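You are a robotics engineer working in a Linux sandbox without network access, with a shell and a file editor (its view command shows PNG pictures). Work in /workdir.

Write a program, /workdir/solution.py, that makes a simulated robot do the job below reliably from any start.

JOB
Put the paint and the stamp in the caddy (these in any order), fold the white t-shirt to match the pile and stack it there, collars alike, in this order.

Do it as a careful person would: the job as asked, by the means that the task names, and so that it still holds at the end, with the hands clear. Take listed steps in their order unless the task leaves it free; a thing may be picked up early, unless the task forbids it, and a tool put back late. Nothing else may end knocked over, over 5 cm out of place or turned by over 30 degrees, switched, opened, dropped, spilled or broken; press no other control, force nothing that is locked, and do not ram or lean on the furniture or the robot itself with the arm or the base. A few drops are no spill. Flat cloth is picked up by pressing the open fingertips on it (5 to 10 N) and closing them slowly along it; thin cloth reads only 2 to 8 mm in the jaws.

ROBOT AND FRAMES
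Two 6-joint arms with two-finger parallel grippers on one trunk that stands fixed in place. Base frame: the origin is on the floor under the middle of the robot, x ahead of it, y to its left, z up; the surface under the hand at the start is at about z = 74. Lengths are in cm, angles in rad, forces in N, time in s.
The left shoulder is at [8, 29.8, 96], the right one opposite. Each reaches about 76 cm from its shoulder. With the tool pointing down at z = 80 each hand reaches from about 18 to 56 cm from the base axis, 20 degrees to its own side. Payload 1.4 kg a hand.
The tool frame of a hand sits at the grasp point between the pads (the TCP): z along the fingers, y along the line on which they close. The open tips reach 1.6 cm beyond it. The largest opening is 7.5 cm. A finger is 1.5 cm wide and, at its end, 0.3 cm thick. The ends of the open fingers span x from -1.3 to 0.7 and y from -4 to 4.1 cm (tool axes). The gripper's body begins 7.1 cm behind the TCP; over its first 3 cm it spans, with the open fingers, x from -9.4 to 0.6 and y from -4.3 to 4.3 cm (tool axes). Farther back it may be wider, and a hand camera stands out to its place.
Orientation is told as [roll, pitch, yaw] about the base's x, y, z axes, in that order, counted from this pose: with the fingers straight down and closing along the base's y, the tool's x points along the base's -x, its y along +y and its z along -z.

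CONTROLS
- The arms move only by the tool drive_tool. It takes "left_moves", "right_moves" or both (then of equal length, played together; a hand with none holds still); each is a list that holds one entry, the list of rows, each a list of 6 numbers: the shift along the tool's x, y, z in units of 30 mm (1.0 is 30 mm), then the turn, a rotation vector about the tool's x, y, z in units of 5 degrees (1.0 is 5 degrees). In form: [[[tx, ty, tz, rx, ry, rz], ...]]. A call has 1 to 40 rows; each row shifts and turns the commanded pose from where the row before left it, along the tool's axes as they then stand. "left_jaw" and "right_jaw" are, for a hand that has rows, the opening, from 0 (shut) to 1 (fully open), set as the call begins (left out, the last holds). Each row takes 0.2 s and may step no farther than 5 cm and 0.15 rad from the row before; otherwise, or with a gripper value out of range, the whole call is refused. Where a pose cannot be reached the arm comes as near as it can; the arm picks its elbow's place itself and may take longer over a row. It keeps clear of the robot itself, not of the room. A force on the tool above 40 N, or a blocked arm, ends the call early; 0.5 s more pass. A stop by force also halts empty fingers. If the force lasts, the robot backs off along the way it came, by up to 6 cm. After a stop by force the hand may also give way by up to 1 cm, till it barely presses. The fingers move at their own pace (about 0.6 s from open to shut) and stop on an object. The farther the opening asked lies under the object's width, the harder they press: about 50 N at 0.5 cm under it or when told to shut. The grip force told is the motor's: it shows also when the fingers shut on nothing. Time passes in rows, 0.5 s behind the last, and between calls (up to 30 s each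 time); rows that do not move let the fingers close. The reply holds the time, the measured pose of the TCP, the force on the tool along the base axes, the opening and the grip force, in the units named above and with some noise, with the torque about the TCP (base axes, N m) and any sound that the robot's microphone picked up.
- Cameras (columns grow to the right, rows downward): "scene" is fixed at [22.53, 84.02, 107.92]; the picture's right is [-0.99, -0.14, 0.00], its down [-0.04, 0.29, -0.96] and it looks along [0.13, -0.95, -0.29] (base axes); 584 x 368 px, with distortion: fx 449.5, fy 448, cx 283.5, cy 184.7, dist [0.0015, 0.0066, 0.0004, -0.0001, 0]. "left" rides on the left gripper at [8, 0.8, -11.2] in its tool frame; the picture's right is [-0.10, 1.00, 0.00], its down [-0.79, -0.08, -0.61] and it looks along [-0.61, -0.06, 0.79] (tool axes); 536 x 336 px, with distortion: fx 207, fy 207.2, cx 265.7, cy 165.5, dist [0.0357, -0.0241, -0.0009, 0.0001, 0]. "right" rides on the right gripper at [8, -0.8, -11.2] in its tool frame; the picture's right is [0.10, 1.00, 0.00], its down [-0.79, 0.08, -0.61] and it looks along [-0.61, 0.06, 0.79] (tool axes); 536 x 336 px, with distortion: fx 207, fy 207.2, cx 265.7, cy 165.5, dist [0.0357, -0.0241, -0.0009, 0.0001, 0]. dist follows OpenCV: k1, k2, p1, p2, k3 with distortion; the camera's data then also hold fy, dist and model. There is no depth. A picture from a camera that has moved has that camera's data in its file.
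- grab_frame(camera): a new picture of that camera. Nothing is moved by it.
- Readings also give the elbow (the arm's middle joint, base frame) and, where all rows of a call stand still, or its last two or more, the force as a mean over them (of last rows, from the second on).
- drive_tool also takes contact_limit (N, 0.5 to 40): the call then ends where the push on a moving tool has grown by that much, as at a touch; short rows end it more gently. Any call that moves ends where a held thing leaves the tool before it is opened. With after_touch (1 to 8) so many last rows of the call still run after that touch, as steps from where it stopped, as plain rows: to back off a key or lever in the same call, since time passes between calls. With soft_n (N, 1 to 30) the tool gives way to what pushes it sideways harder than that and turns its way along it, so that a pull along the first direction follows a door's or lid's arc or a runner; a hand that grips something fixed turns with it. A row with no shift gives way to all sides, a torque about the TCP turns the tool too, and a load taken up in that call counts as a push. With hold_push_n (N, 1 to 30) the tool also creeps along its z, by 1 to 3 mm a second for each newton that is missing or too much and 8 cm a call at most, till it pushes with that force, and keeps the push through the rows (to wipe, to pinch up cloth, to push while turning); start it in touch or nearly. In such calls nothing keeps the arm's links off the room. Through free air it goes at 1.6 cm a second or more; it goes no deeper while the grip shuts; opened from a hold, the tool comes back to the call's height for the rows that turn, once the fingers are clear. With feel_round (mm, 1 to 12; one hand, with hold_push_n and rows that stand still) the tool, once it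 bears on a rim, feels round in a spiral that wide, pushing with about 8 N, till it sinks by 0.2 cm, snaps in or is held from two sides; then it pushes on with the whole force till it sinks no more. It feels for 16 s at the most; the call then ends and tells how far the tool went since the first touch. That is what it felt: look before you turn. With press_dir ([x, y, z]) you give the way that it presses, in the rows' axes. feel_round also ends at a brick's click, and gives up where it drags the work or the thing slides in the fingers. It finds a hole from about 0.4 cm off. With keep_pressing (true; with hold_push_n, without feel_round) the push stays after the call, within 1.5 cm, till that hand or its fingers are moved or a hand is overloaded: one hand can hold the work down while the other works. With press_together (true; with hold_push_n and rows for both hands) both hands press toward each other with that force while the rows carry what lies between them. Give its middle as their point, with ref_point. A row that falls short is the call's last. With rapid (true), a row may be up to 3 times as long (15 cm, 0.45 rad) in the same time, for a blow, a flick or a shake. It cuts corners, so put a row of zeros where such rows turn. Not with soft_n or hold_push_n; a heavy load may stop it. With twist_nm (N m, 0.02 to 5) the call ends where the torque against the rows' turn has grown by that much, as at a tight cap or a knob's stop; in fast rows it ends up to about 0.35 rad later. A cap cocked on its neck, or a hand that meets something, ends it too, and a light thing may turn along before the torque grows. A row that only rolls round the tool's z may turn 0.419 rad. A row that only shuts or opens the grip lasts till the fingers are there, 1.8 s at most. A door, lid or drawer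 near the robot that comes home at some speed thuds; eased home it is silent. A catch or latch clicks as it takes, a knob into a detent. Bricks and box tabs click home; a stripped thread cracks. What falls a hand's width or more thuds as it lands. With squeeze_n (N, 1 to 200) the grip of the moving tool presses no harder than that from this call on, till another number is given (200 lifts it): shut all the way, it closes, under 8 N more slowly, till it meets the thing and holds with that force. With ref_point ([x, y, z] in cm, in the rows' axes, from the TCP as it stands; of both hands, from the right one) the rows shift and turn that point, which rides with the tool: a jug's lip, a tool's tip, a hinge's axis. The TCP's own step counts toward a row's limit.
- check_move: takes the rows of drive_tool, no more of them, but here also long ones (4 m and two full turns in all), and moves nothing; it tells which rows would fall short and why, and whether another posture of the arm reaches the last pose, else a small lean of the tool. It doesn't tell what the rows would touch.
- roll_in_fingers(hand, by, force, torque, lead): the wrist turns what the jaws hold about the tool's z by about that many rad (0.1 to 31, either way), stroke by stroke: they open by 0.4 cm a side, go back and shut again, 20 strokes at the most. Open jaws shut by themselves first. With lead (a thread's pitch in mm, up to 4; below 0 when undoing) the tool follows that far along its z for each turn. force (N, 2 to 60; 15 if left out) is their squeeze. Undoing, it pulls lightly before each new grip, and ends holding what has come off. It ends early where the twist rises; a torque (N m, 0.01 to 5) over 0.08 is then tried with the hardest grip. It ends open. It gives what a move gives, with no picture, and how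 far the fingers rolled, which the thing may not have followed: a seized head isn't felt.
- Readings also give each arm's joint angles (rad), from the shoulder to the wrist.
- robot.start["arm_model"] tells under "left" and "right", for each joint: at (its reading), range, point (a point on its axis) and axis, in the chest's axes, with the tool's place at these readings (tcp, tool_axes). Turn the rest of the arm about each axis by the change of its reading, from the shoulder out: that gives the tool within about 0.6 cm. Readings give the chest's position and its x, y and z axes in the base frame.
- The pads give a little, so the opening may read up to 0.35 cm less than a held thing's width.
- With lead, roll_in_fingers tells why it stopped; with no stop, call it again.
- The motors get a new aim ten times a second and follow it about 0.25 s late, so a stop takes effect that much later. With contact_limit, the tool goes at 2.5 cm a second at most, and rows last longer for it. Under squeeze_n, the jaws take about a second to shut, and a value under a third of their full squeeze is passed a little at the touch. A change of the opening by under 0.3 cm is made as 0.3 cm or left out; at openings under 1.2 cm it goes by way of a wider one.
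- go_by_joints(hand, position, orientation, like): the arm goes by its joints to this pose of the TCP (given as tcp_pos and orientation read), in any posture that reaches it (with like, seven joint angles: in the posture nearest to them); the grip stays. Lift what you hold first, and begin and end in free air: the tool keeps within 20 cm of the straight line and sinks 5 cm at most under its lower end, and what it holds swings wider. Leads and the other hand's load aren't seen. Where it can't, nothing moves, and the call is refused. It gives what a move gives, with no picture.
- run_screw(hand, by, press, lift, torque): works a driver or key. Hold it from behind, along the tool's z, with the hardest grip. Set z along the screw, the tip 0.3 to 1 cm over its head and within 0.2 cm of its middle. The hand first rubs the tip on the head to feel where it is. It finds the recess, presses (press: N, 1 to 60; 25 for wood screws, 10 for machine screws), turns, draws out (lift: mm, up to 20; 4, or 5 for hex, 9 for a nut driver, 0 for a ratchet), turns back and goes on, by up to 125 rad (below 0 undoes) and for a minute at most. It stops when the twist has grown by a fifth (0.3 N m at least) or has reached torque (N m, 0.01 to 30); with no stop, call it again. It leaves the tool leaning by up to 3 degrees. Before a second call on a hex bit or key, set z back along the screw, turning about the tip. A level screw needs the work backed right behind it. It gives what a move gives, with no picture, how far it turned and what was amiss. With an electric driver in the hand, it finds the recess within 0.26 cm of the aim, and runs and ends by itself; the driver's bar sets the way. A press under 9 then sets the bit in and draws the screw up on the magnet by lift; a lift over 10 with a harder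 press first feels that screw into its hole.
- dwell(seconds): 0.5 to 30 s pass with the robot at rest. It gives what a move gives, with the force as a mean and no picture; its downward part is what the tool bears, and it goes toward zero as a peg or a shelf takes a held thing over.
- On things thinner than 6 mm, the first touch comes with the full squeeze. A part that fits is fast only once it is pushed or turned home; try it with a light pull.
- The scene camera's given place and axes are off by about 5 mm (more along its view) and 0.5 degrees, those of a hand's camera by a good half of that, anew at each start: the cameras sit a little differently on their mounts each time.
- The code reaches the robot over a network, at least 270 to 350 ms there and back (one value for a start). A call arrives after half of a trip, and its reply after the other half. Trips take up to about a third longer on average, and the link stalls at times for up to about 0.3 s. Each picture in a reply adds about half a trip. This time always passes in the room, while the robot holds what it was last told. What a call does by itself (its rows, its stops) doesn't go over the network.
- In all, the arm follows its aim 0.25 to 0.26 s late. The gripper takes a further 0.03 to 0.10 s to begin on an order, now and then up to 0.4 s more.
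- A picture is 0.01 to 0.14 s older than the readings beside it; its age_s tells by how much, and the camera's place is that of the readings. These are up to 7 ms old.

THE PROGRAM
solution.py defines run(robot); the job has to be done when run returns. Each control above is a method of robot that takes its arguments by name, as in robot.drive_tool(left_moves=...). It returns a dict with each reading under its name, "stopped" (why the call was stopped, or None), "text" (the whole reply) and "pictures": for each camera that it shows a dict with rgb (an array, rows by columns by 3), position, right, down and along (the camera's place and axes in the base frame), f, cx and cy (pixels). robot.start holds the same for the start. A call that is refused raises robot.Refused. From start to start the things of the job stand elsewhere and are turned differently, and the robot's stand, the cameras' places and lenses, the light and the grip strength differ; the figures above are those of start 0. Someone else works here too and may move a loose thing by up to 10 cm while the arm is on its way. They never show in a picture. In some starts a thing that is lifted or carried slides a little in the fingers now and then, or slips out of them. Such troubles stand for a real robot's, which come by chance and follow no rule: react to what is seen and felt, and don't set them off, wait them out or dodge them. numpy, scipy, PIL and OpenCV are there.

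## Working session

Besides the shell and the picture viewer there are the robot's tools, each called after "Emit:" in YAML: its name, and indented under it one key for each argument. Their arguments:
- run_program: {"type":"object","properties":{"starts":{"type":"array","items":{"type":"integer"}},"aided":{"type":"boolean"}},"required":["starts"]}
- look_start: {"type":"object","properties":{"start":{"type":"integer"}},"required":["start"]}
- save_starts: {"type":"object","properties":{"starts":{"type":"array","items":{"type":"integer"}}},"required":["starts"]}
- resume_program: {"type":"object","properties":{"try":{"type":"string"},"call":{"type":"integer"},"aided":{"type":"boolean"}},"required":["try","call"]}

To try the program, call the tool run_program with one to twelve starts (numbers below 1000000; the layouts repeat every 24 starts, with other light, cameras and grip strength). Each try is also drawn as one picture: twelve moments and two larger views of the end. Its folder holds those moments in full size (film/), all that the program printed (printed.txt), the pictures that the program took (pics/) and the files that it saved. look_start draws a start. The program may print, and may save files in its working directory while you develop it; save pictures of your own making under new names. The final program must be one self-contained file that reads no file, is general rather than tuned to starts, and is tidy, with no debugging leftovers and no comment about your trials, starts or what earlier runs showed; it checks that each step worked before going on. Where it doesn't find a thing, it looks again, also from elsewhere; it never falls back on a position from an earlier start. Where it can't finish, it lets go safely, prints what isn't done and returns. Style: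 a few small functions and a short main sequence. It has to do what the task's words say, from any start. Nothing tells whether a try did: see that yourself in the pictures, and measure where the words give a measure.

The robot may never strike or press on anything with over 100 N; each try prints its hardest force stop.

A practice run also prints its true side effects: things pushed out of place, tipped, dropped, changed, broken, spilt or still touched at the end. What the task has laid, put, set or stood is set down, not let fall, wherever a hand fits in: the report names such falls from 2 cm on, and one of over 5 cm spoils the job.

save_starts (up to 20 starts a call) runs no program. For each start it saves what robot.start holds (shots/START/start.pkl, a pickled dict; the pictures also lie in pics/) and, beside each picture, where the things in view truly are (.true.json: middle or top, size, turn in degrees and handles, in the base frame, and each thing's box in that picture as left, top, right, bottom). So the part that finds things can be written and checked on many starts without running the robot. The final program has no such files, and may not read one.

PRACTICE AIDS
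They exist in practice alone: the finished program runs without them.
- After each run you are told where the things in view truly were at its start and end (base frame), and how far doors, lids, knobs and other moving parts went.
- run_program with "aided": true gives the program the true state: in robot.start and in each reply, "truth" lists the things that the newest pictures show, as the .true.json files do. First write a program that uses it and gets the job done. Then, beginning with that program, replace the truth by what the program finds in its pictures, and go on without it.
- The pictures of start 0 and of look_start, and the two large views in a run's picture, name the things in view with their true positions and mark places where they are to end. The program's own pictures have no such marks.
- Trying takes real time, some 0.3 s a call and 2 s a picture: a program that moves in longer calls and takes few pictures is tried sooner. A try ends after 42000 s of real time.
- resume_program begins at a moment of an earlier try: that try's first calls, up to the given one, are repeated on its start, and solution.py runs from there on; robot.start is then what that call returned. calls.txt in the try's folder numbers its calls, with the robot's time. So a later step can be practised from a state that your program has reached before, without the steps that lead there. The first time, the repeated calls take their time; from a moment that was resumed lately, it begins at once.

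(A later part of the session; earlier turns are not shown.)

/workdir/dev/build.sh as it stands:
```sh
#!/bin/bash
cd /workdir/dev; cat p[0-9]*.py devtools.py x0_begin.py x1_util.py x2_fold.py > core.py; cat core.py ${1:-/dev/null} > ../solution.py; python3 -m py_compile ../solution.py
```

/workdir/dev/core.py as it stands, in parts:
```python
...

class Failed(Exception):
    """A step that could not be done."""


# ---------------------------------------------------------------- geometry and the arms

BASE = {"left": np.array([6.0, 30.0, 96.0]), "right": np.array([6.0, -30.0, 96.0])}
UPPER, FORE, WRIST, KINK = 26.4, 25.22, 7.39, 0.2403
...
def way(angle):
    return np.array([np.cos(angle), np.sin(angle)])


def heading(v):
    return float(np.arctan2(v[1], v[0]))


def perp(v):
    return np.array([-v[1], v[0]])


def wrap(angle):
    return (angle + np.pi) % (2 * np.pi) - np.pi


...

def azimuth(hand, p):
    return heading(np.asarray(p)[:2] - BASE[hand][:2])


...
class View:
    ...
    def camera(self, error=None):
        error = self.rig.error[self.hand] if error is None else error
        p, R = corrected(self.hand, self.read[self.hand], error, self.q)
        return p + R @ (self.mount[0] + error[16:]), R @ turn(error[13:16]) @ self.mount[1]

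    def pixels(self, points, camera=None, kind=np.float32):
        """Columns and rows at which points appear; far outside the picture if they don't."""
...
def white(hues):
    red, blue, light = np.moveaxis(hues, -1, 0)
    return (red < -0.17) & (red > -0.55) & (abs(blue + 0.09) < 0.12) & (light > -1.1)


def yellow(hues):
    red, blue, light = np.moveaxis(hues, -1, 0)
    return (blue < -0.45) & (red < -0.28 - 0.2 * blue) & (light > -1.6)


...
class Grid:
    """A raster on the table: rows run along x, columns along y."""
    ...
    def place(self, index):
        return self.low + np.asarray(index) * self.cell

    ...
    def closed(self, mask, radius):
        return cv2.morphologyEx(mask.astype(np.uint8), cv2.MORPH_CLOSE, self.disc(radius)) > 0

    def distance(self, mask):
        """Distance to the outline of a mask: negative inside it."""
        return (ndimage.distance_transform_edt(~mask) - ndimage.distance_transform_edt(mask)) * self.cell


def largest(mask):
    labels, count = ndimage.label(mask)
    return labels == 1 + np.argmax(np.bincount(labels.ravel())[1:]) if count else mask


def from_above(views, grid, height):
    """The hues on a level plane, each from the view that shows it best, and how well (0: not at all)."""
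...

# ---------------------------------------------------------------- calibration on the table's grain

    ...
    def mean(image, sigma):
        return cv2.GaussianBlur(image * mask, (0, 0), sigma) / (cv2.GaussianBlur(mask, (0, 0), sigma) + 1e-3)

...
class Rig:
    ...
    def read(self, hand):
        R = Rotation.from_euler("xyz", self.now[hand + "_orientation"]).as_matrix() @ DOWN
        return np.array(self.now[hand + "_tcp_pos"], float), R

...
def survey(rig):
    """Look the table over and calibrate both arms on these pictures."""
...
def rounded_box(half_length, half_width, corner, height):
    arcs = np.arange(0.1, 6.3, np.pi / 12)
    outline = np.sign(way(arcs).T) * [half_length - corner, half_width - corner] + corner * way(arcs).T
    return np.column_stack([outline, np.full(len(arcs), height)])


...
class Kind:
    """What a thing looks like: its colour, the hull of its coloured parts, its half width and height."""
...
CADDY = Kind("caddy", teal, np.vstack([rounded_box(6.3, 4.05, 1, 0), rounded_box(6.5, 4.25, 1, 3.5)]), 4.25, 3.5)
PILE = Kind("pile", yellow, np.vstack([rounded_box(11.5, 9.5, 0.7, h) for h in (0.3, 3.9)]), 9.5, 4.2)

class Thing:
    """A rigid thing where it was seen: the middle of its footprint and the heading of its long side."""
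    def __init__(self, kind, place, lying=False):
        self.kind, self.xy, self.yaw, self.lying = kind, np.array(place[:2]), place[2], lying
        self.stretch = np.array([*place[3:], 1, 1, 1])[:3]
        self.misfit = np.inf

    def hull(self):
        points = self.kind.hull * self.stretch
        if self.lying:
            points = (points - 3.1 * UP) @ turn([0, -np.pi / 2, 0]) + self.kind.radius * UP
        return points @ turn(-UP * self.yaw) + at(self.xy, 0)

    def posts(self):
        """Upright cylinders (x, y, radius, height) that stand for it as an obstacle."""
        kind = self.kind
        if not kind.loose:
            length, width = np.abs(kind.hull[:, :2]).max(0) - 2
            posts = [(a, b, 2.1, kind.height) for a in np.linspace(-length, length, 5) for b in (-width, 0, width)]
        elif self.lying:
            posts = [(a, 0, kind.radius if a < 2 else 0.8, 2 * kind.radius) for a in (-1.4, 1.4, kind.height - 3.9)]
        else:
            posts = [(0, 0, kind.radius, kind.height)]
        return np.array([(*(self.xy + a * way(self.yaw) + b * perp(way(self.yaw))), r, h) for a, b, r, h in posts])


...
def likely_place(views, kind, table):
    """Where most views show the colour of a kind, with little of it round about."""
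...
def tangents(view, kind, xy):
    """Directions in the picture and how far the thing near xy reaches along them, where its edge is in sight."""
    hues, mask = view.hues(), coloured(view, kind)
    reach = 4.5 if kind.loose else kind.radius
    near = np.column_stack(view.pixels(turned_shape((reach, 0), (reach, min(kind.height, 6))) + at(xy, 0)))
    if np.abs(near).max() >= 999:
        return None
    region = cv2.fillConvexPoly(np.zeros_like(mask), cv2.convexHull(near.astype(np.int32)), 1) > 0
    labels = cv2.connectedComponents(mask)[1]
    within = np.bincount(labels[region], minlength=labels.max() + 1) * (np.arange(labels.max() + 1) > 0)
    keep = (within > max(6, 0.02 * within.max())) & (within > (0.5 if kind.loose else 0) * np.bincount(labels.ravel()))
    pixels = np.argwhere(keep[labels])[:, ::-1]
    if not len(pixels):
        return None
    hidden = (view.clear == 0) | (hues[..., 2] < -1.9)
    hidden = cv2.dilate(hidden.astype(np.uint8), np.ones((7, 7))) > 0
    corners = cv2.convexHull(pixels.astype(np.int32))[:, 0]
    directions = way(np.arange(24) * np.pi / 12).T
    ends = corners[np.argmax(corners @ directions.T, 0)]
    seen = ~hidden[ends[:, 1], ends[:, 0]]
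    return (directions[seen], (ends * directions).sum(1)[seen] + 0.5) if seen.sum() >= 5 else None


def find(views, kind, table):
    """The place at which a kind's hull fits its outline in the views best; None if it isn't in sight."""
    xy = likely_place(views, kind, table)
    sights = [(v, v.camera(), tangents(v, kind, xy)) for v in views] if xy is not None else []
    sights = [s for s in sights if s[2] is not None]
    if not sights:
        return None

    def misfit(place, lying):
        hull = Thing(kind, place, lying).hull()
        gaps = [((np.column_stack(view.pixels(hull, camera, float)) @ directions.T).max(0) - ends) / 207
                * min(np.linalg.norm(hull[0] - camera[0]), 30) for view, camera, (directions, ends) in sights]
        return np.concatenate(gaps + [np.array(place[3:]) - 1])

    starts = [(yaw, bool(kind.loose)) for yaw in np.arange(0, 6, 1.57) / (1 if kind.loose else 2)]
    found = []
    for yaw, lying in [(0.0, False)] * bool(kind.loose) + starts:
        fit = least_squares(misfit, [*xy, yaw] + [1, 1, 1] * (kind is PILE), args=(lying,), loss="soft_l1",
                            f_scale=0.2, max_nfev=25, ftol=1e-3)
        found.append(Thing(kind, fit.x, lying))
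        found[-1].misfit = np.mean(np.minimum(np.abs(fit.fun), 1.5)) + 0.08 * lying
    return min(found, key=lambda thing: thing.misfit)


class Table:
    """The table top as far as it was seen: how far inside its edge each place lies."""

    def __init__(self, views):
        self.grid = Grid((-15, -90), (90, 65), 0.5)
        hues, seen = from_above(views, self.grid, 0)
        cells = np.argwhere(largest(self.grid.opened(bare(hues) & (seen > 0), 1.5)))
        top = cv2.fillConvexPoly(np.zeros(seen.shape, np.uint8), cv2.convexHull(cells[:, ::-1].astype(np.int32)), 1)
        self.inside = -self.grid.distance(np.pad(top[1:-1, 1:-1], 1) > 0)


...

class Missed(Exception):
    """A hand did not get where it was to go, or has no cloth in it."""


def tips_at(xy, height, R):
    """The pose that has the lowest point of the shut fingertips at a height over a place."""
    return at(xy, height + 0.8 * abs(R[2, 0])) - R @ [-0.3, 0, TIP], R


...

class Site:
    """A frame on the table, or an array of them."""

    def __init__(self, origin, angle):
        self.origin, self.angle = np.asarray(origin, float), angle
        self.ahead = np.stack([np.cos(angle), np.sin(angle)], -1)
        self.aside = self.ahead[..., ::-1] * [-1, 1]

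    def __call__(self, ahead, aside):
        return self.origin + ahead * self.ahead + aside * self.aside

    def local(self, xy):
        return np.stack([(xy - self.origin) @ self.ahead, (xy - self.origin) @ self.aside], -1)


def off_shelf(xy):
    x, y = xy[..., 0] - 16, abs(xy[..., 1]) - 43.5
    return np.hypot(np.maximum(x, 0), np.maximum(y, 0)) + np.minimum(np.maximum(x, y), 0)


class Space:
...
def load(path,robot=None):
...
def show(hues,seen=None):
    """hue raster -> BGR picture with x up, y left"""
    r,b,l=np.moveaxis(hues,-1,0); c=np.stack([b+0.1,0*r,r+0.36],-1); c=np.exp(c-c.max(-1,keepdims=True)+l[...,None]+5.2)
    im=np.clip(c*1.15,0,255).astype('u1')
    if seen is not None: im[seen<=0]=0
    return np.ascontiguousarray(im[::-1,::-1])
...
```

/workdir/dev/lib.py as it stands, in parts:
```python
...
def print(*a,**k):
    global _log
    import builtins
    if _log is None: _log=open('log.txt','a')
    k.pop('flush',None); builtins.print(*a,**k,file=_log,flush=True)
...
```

View /workdir/dev/v.png

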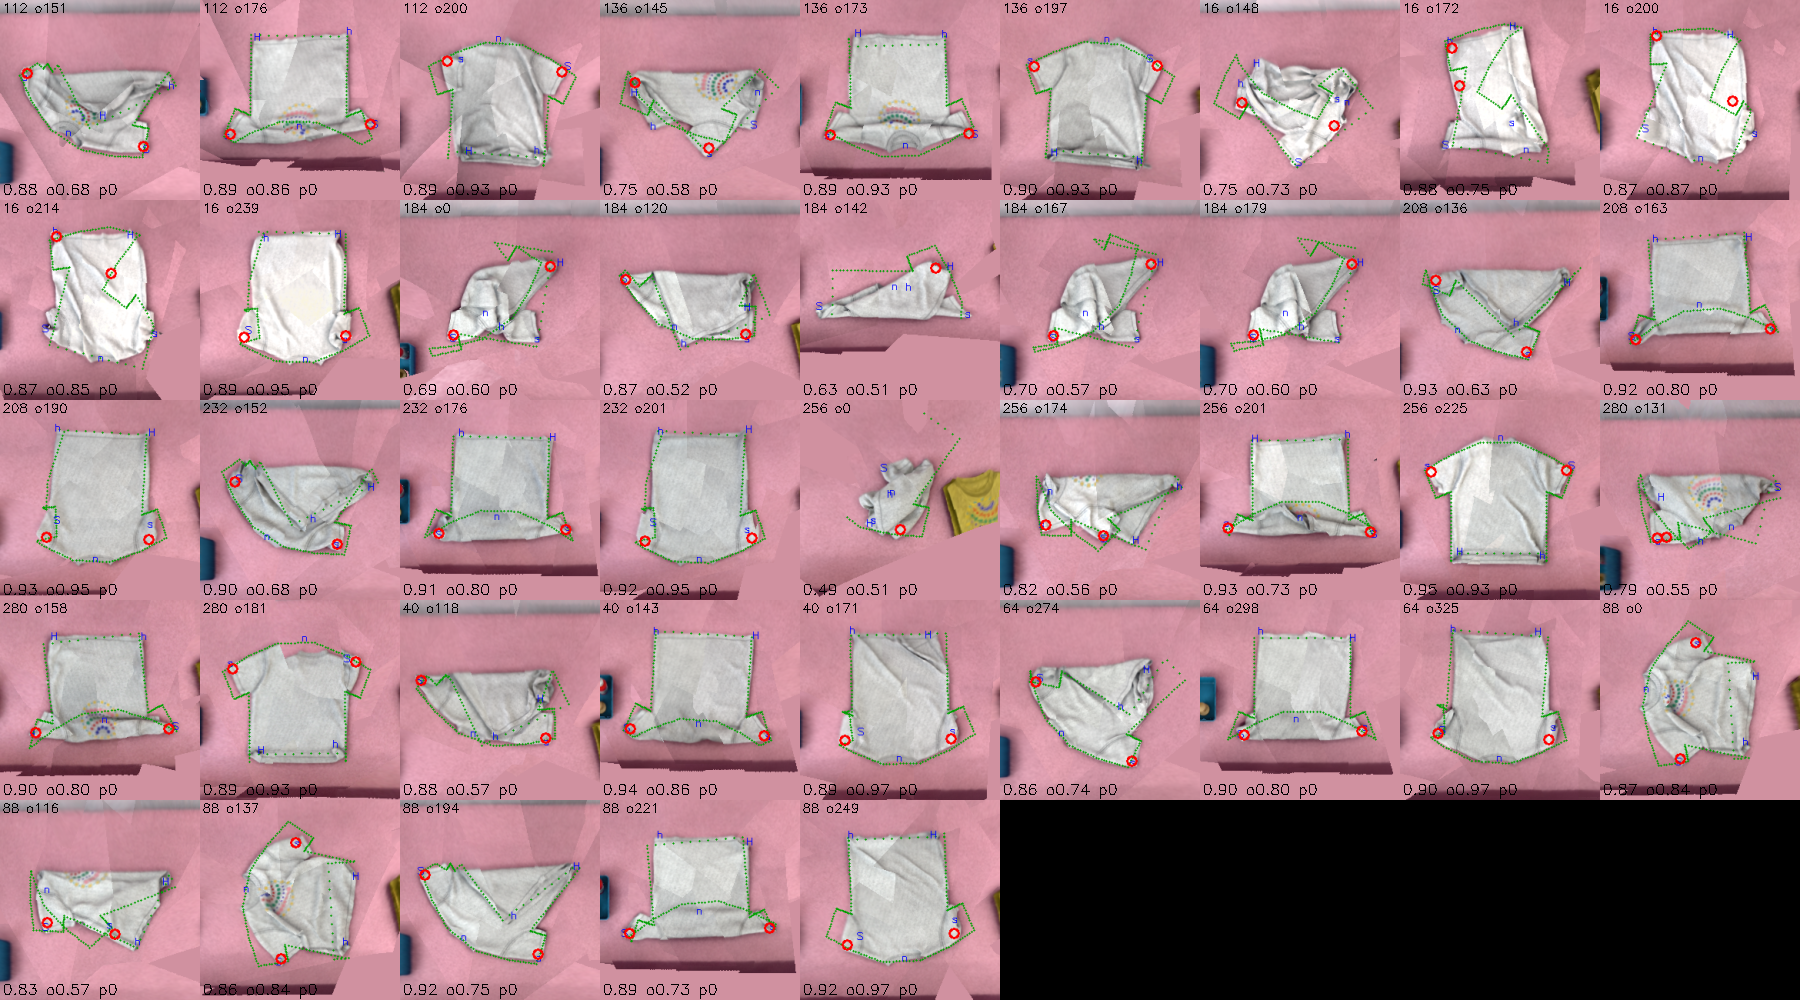

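```bash
cd /workdir/dev; cat > t14.py <<'E'
import sys,glob,re,pickle
exec(open('core.py').read())
T=[]
for f in sorted(glob.glob('/workdir/runs/025*/p*.pkl'))[::3]+sorted(glob.glob('/workdir/runs/009*/survey.pkl')):
    o=load(f); rig,views=o[:2]
    if not hasattr(rig,'table'): rig.table=Table(views)
    p=find(views,PILE,rig.table)
    g=Grid((-13,-11),(13,11),0.2); S=Site(p.xy,p.yaw); g.xy=S(g.xy[...,:1],g.xy[...,1:]); L=S.local(g.xy)
    hues,seen=from_above(views,g,4.2); inner=(abs(L)<[10,7]).all(-1)&(seen>0)
    med=np.median(hues[inner],0); odd=inner&(np.linalg.norm(hues[...,:2]-med[:2],axis=-1)>0.35)
    print(f[14:30],p.xy,round(np.degrees(p.yaw)),p.stretch,round(p.misfit,2),'print',odd.sum()*0.04,L[odd].mean(0))
    im=show(hues,seen); m=im.copy(); m[odd[::-1,::-1]]=255,0,0; T.append(np.vstack([im,m]))
while len(T)%9: T.append(T[0]*0)
cv2.imwrite('v.png',cv2.resize(np.vstack([np.hstack(T[i:i+9]) for i in range(0,len(T),9)]),None,fx=1.3,fy=1.3))
for name,low,mask,hues,t in pickle.load(open('states.pkl','rb')):
    if t['lies_open']<0.4: continue
    hues=hues.astype('f4'); inner=ndimage.binary_erosion(mask,iterations=5); med=np.median(hues[inner],0); d=np.linalg.norm(hues[...,:2]-med[:2],axis=-1)
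    print(name[4:],[round((inner&(d>k)&(hues[...,2]>-1.1)).sum()/16,1) for k in(.12,.2,.3)],round((inner&(hues[...,0]-med[0]<-0.15)).sum()/16,1),end=' | ')
E
python3 t14.py
```

```text
025_start119/p43 [ 43.86 -44.8 ] -3 [0.86 0.91 0.97] 0.12 print 44.76 [-2.29 -0.16]
025_start143/p52 [ 48.63 -35.84] -9 [0.52 0.92 0.97] 0.19 print 49.84 [1.63 1.26]
025_start23/p57. [ 47.56 -56.64] 175 [0.87 0.89 1.04] 0.24 print 40.56 [2.63 0.27]
025_start71/p43. [ 43.67 -44.94] -3 [0.85 0.91 0.98] 0.1 print 42.52 [-2.29 -0.15]
025_start95/p52. [ 45.69 -35.85] 79 [0.76 0.99 0.98] 0.09 print 59.04 [0.77 0.42]
009_start0/surve [ 44.32 -33.67] 22 [0.87 0.89 0.9 ] 0.3 print 52.84 [-3.08  0.03]
009_start1/surve [ 51.01 -59.3 ] 16 [0.84 0.88 1.  ] 0.25 print 46.08 [-0.19  0.29]
009_start12/surv [ 37.46 -27.7 ] 69 [0.74 1.01 0.98] 0.34 print 69.08 [0.14 1.8 ]
009_start17/surv [ 45.8  -43.71] 30 [0.87 0.89 0.86] 0.27 print 38.28 [-2.63 -0.2 ]
009_start18/surv [ 46.21 -21.83] 74 [0.75 1.02 0.89] 0.31 print 75.48 [0.23 1.65]
009_start19/surv [ 46.46 -21.13] 106 [0.75 1.03 0.79] 0.33 print 67.96000000000001 [0.39 1.5 ]
009_start21/surv [  9.3  -64.21] -36 [0.89 0.88 0.97] 0.31 print 44.88 [-3.07  0.43]
009_start22/surv [ 15.96 -58.71] 54 [0.75 0.92 0.84] 0.34 print 46.72 [-1.43  0.82]
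009_start3/surve [  4.34 -53.65] 114 [1.04 0.9  1.01] 0.24 print 5.44 [-3.33  0.27]
009_start4/surve [ 52.63 -40.57] 34 [0.85 0.88 0.8 ] 0.26 print 31.48 [-2.06 -0.13]
009_start5/surve [  5.4  -50.98] 137 [1.01 0.85 0.89] 0.43 print 0.36 [-4.22  2.  ]
009_start7/surve [ 18.88 -48.72] 119 [0.82 0.87 0.79] 0.42 print 22.52 [-1.91 -0.73]
112 o151 [np.float64(29.2), np.float64(20.9), np.float64(15.1)] 5.5 | 112 o176 [np.float64(50.5), np.float64(33.4), np.float64(20.6)] 7.6 | 112 o200 [np.float64(0.0), np.float64(0.0), np.float64(0.0)] 0.0 | 136 o145 [np.float64(8.6), np.float64(6.1), np.float64(4.2)] 0.5 | 136 o173 [np.float64(48.5), np.float64(33.4), np.float64(22.1)] 9.5 | 136 o197 [np.float64(0.1), np.float64(0.0), np.float64(0.0)] 0.0 | 16 o148 [np.float64(0.1), np.float64(0.0), np.float64(0.0)] 0.0 | 16 o172 [np.float64(0.0), np.float64(0.0), np.float64(0.0)] 0.0 | 16 o200 [np.float64(0.0), np.float64(0.0), np.float64(0.0)] 0.0 | 16 o214 [np.float64(0.6), np.float64(0.2), np.float64(0.0)] 0.0 | 16 o239 [np.float64(0.0), np.float64(0.0), np.float64(0.0)] 0.0 | 184 o0 [np.float64(0.0), np.float64(0.0), np.float64(0.0)] 0.0 | 184 o120 [np.float64(0.0), np.float64(0.0), np.float64(0.0)] 0.0 | 184 o167 [np.float64(0.1), np.float64(0.0), np.float64(0.0)] 0.0 | 184 o179 [np.float64(0.1), np.float64(0.0), np.float64(0.0)] 0.0 | 208 o136 [np.float64(0.0), np.float64(0.0), np.float64(0.0)] 0.0 | 208 o163 [np.float64(0.0), np.float64(0.0), np.float64(0.0)] 0.0 | 208 o190 [np.float64(0.0), np.float64(0.0), np.float64(0.0)] 0.0 | 232 o152 [np.float64(0.0), np.float64(0.0), np.float64(0.0)] 0.0 | 232 o176 [np.float64(0.0), np.float64(0.0), np.float64(0.0)] 0.0 | 232 o201 [np.float64(0.0), np.float64(0.0), np.float64(0.0)] 0.0 | 256 o174 [np.float64(4.4), np.float64(1.8), np.float64(1.2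)] 0.2 | 256 o201 [np.float64(16.6), np.float64(12.6), np.float64(9.1)] 0.2 | 256 o225 [np.float64(0.4), np.float64(0.0), np.float64(0.0)] 0.0 | 280 o131 [np.float64(51.4), np.float64(33.8), np.float64(20.4)] 7.8 | 280 o158 [np.float64(52.5), np.float64(36.1), np.float64(23.8)] 3.9 | 280 o181 [np.float64(0.1), np.float64(0.0), np.float64(0.0)] 0.0 | 40 o118 [np.float64(0.0), np.float64(0.0), np.float64(0.0)] 0.0 | 40 o143 [np.float64(0.0), np.float64(0.0), np.float64(0.0)] 0.0 | 40 o171 [np.float64(0.0), np.float64(0.0), np.float64(0.0)] 0.0 | 64 o274 [np.float64(0.0), np.float64(0.0), np.float64(0.0)] 0.0 | 64 o298 [np.float64(0.0), np.float64(0.0), np.float64(0.0)] 0.0 | 64 o325 [np.float64(0.0), np.float64(0.0), np.float64(0.0)] 0.0 | 88 o0 [np.float64(51.7), np.float64(36.0), np.float64(23.3)] 9.3 | 88 o116 [np.float64(10.4), np.float64(6.9), np.float64(3.5)] 0.1 | 88 o137 [np.float64(51.4), np.float64(35.1), np.float64(21.6)] 8.5 | 88 o194 [np.float64(0.0), np.float64(0.0), np.float64(0.0)] 0.0 | 88 o221 [np.float64(0.0), np.float64(0.0), np.float64(0.0)] 0.0 | 88 o249 [np.float64(0.0), np.float64(0.0), np.float64(0.0)] 0.0 | 
```

View /workdir/dev/v.png

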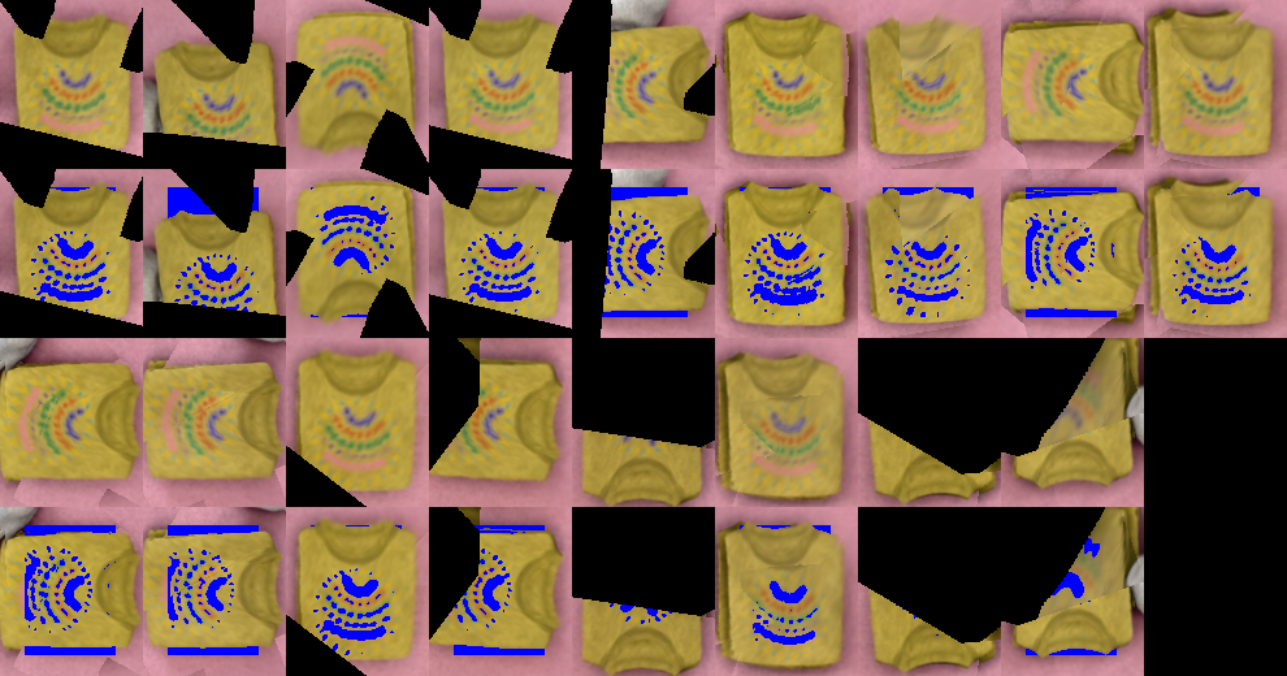

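```bash
cd /workdir/dev; mkdir -p old; cp p*.py old/; python3 - <<'E'
import re
# ---- geometry: Site moves here
s=open('p1_geom.py').read()
s=s.replace('''def azimuth(hand, p):''','''class Site:
    """A frame on the table, or an array of them."""

    def __init__(self, origin, angle):
        self.origin, self.angle = np.asarray(origin, float), angle
        self.ahead = np.stack([np.cos(angle), np.sin(angle)], -1)
        self.aside = self.ahead[..., ::-1] * [-1, 1]

    def __call__(self, ahead, aside):
        return self.origin + ahead * self.ahead + aside * self.aside

    def local(self, xy):
        return np.stack([(xy - self.origin) @ self.ahead, (xy - self.origin) @ self.aside], -1)

    def ends(self, ahead, half):
        """Places for both hands on a line across it: the left one `half` to the side, the right one opposite."""
        return {"left": self(ahead, half), "right": self(ahead, -half)}


def azimuth(hand, p):''')
s=s.replace('''    return heading(np.asarray(p)[:2] - BASE[hand][:2])''','''    p = np.asarray(p)
    return np.arctan2(p[..., 1] - BASE[hand][1], p[..., 0] - BASE[hand][0])''')
s=s.replace('''class Failed(Exception):
    """A step that could not be done."""
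''','''class Failed(Exception):
    """A step that could not be done."""


class Missed(Exception):
    """A go at something that went wrong and may be repeated."""
''')
open('p1_geom.py','w').write(s)

s=open('p2_vision.py').read()
s=s.replace('''# ---------------------------------------------------------------- calibration on''','''def printed(grid, hues, cloth):
    """The places well inside a piece of cloth whose hue isn't the cloth's own."""
    inner = grid.distance(cloth) < -1.3
    plain = np.median(hues[inner], 0) if inner.any() else np.zeros(3)
    return grid.xy[inner & (np.linalg.norm((hues - plain)[..., :2], axis=-1) > 0.25) & (hues[..., 2] > -1.1)]


# ---------------------------------------------------------------- calibration on''')
open('p2_vision.py','w').write(s)

s=open('p5_things.py').read()
s=s.replace('''PILE = Kind("pile", yellow, np.vstack([rounded_box(11.5, 9.5, 0.7, h) for h in (0.3, 3.9)]), 9.5, 4.2)''',
'''PILE = Kind("pile", yellow, np.array([(a, side * b, height) for side in (1, -1) for height in (0.6, 3.6)
                                      for a, b in ((-10.5, 7.5), (-9.3, 8.5), (7.8, 8.5), (10.8, 4.8))]), 9.5, 4.2)''')
s=s.replace('''        self.stretch = np.array([*place[3:], 1, 1, 1])[:3]
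''','''        self.site = Site(self.xy, self.yaw)
''').replace("self.kind.hull * self.stretch","self.kind.hull")
s=s.replace('''(*(self.xy + a * way(self.yaw) + b * perp(way(self.yaw))), r, h)''','''(*self.site(a, b), r, h)''')
s=s.replace('''    hidden = (view.clear == 0) | (hues[..., 2] < -1.9)''','''    hidden = (view.clear == 0) | (hues[..., 2] < -1.9) | (white(hues) & (kind is PILE))''')
a=s.index('def find(views'); b=s.index('class Table')
s=s[:a]+'''def pile_print(views, xy):
    """The middle of the print on the pile's top shirt, or None."""
    grid = Grid(xy - 20, xy + 20, 0.25)
    hues, seen = from_above(views, grid, PILE.height)
    spots = printed(grid, hues, largest(grid.closed(yellow(hues) & (seen > 0), 2)) & (seen > 0) & ~white(hues))
    return spots.mean(0) if len(spots) * grid.cell ** 2 > 4 else None


def find(views, kind, table, expected=None):
    """The place at which a kind's hull fits its outline in the views best; None if it isn't in sight."""
    xy = expected.xy if expected else likely_place(views, kind, table)
    sights = [(v, v.camera(), tangents(v, kind, xy)) for v in views] if xy is not None else []
    sights = [s for s in sights if s[2] is not None]
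    if not sights:
        return None

    def misfit(place, lying):
        hull = Thing(kind, place, lying).hull()
        gaps = [((np.column_stack(view.pixels(hull, camera, float)) @ directions.T).max(0) - ends) / 207
                * min(np.linalg.norm(hull[0] - camera[0]), 30) for view, camera, (directions, ends) in sights]
        return np.concatenate(gaps + [0.02 * (place[:2] - xy)])

    starts = [(0.0, False)] + [(yaw, kind.loose) for yaw in np.arange(1, 9) * np.pi / 4]
    mark = pile_print(views, xy) if kind is PILE and not expected else None
    found = []
    for yaw, lying in [(expected.yaw, False)] if expected else starts:
        fit = least_squares(misfit, [*xy, yaw], args=(lying,), loss="soft_l1", f_scale=0.2, max_nfev=25, ftol=1e-3)
        thing = Thing(kind, fit.x, lying)
        thing.misfit = np.mean(np.minimum(np.abs(fit.fun), 1.5)) + 0.08 * lying
        found.append((thing.misfit + (0 if mark is None else 0.1 * np.linalg.norm(mark - thing.site(-3, 0))), thing))
    return min(found, key=lambda option: option[0])[1]


'''+s[b:]
open('p5_things.py','w').write(s)
E
sed -i 's/p\[0-9\]\*.py/p?_*.py/' build.sh; cat > t14.py <<'E'
import sys,glob,re,pickle
exec(open('core.py').read())
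LAY=pickle.load(open('layouts.pkl','rb'))
for f in sorted(glob.glob('/workdir/runs/025*/p*.pkl'))[::2]+sorted(glob.glob('/workdir/runs/009*/survey.pkl')):
    o=load(f); rig,views=o[:2]
    if not hasattr(rig,'table'): rig.table=Table(views)
    p=find(views,PILE,rig.table)
    T=o[2] if len(o)>2 else [t for n,t in sorted(LAY[int(f.split('start')[1].split('/')[0])%24].items()) if 'yellow' in n]
    m=pile_print(views,p.xy)
    print(f[14:30],p.xy,round(np.degrees(wrap(p.yaw))),round(p.misfit,2),None if m is None else p.site.local(m),[(p.site.local(np.array(t['centre'][:2])),round(np.degrees(wrap(np.radians(t['yaw']+90)-p.yaw)))) for t in T])
E
python3 - <<'E'
s=open('/workdir/dev/p8_plan.py').read()
a=s.index('class Site'); b=s.index('def off_shelf')
open('/workdir/dev/p8_plan.py','w').write(s[:a]+s[b:])
s=open('/workdir/dev/p7_cloth.py').read()
a=s.index('class Missed'); b=s.index('def tips_at')
open('/workdir/dev/p7_cloth.py','w').write(s[:a]+s[b:])
E
./build.sh; python3 t14.py | sed 's/array//g'
```

```text
025_start119/p43 [ 44.25 -45.15] -2 0.22 [-3.89  0.26] [(([ 1.25, -0.01]), -3), (([ 0.25, -0.14]), 0)]
025_start143/p43 [ 43.94 -45.13] 0 0.3 [-3.2 -0.1] [(([ 1.55, -0.08]), -5), (([ 0.55, -0.17]), -2)]
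025_start23/p43. [ 44.45 -45.39] -2 0.15 [-4.35  0.46] [(([1.04, 0.24]), -3), (([0.05, 0.1 ]), 0)]
025_start23/p57. [ 48.07 -57.33] -8 0.23 [-4.85  0.28] [(([-0.03,  0.43]), 1), (([0.11, 0.14]), 4)]
025_start47/p52. [ 45.68 -36.91] 0 0.26 [-2.02  0.19] [(([-0.18,  0.41]), -3)]
025_start71/p52. [ 44.11 -41.37] 15 0.58 [-2.38 -1.42] [(([ 0.38, -3.65]), -20), (([1.44, 0.42]), -12)]
025_start95/p52. [ 46.81 -36.29] -10 0.29 [-2.8   0.29] [(([ 0.43, -0.74]), 1), (([-0.34,  0.13]), 1)]
009_start0/surve [ 44.64 -33.44] 23 0.32 [-3.44  0.08] [(([1.09, 0.12]), -4), (([-0.04, -0.27]), -1)]
009_start1/surve [ 51.5  -59.14] 17 0.27 [-4.84  0.78] []
009_start12/surv [ 37.94 -27.95] -22 0.41 [-4.22  0.27] [(([1.06, 1.02]), -1), (([0.25, 0.37]), 2)]
009_start17/surv [ 45.98 -43.29] 31 0.33 [-5.03  0.38] [(([ 0.99, -0.14]), -3), (([ 0.22, -0.26]), -1)]
009_start18/surv [ 46.6  -21.76] -14 0.43 [-3.61  0.55] [(([1.12, 0.45]), -5), (([0.28, 0.13]), -2)]
009_start19/surv [ 46.71 -20.82] 17 0.4 [-4.4   0.32] [(([1.38, 0.43]), -2), (([ 0.19, -0.35]), 0)]
009_start21/surv [  9.66 -64.44] -35 0.4 [-4.35  0.35] [(([1.22, 1.13]), -5), (([-0.16,  0.31]), -2)]
009_start22/surv [ 14.83 -57.72] 145 0.32 [0.51 1.46] [(([-1.49, -0.96]), 174), (([-0.15, -0.25]), 176)]
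009_start3/surve [  5.19 -55.37] 114 0.23 None [(([-0.34, -1.18]), 176), (([ 0.3 , -0.48]), 178)]
009_start4/surve [ 52.84 -40.15] 34 0.29 [-5.97  0.94] [(([ 0.57, -0.33]), -3), (([-0.12, -0.46]), 0)]
009_start5/surve [  6.61 -52.39] -42 0.38 None [(([0.31, 1.74]), 1), (([-0.94,  0.89]), 4)]
009_start7/surve [ 19.15 -48.55] -60 0.48 [-3.73  3.61] [(([-0.01,  0.29]), -2), (([-0.91,  0.12]), 1)]
```

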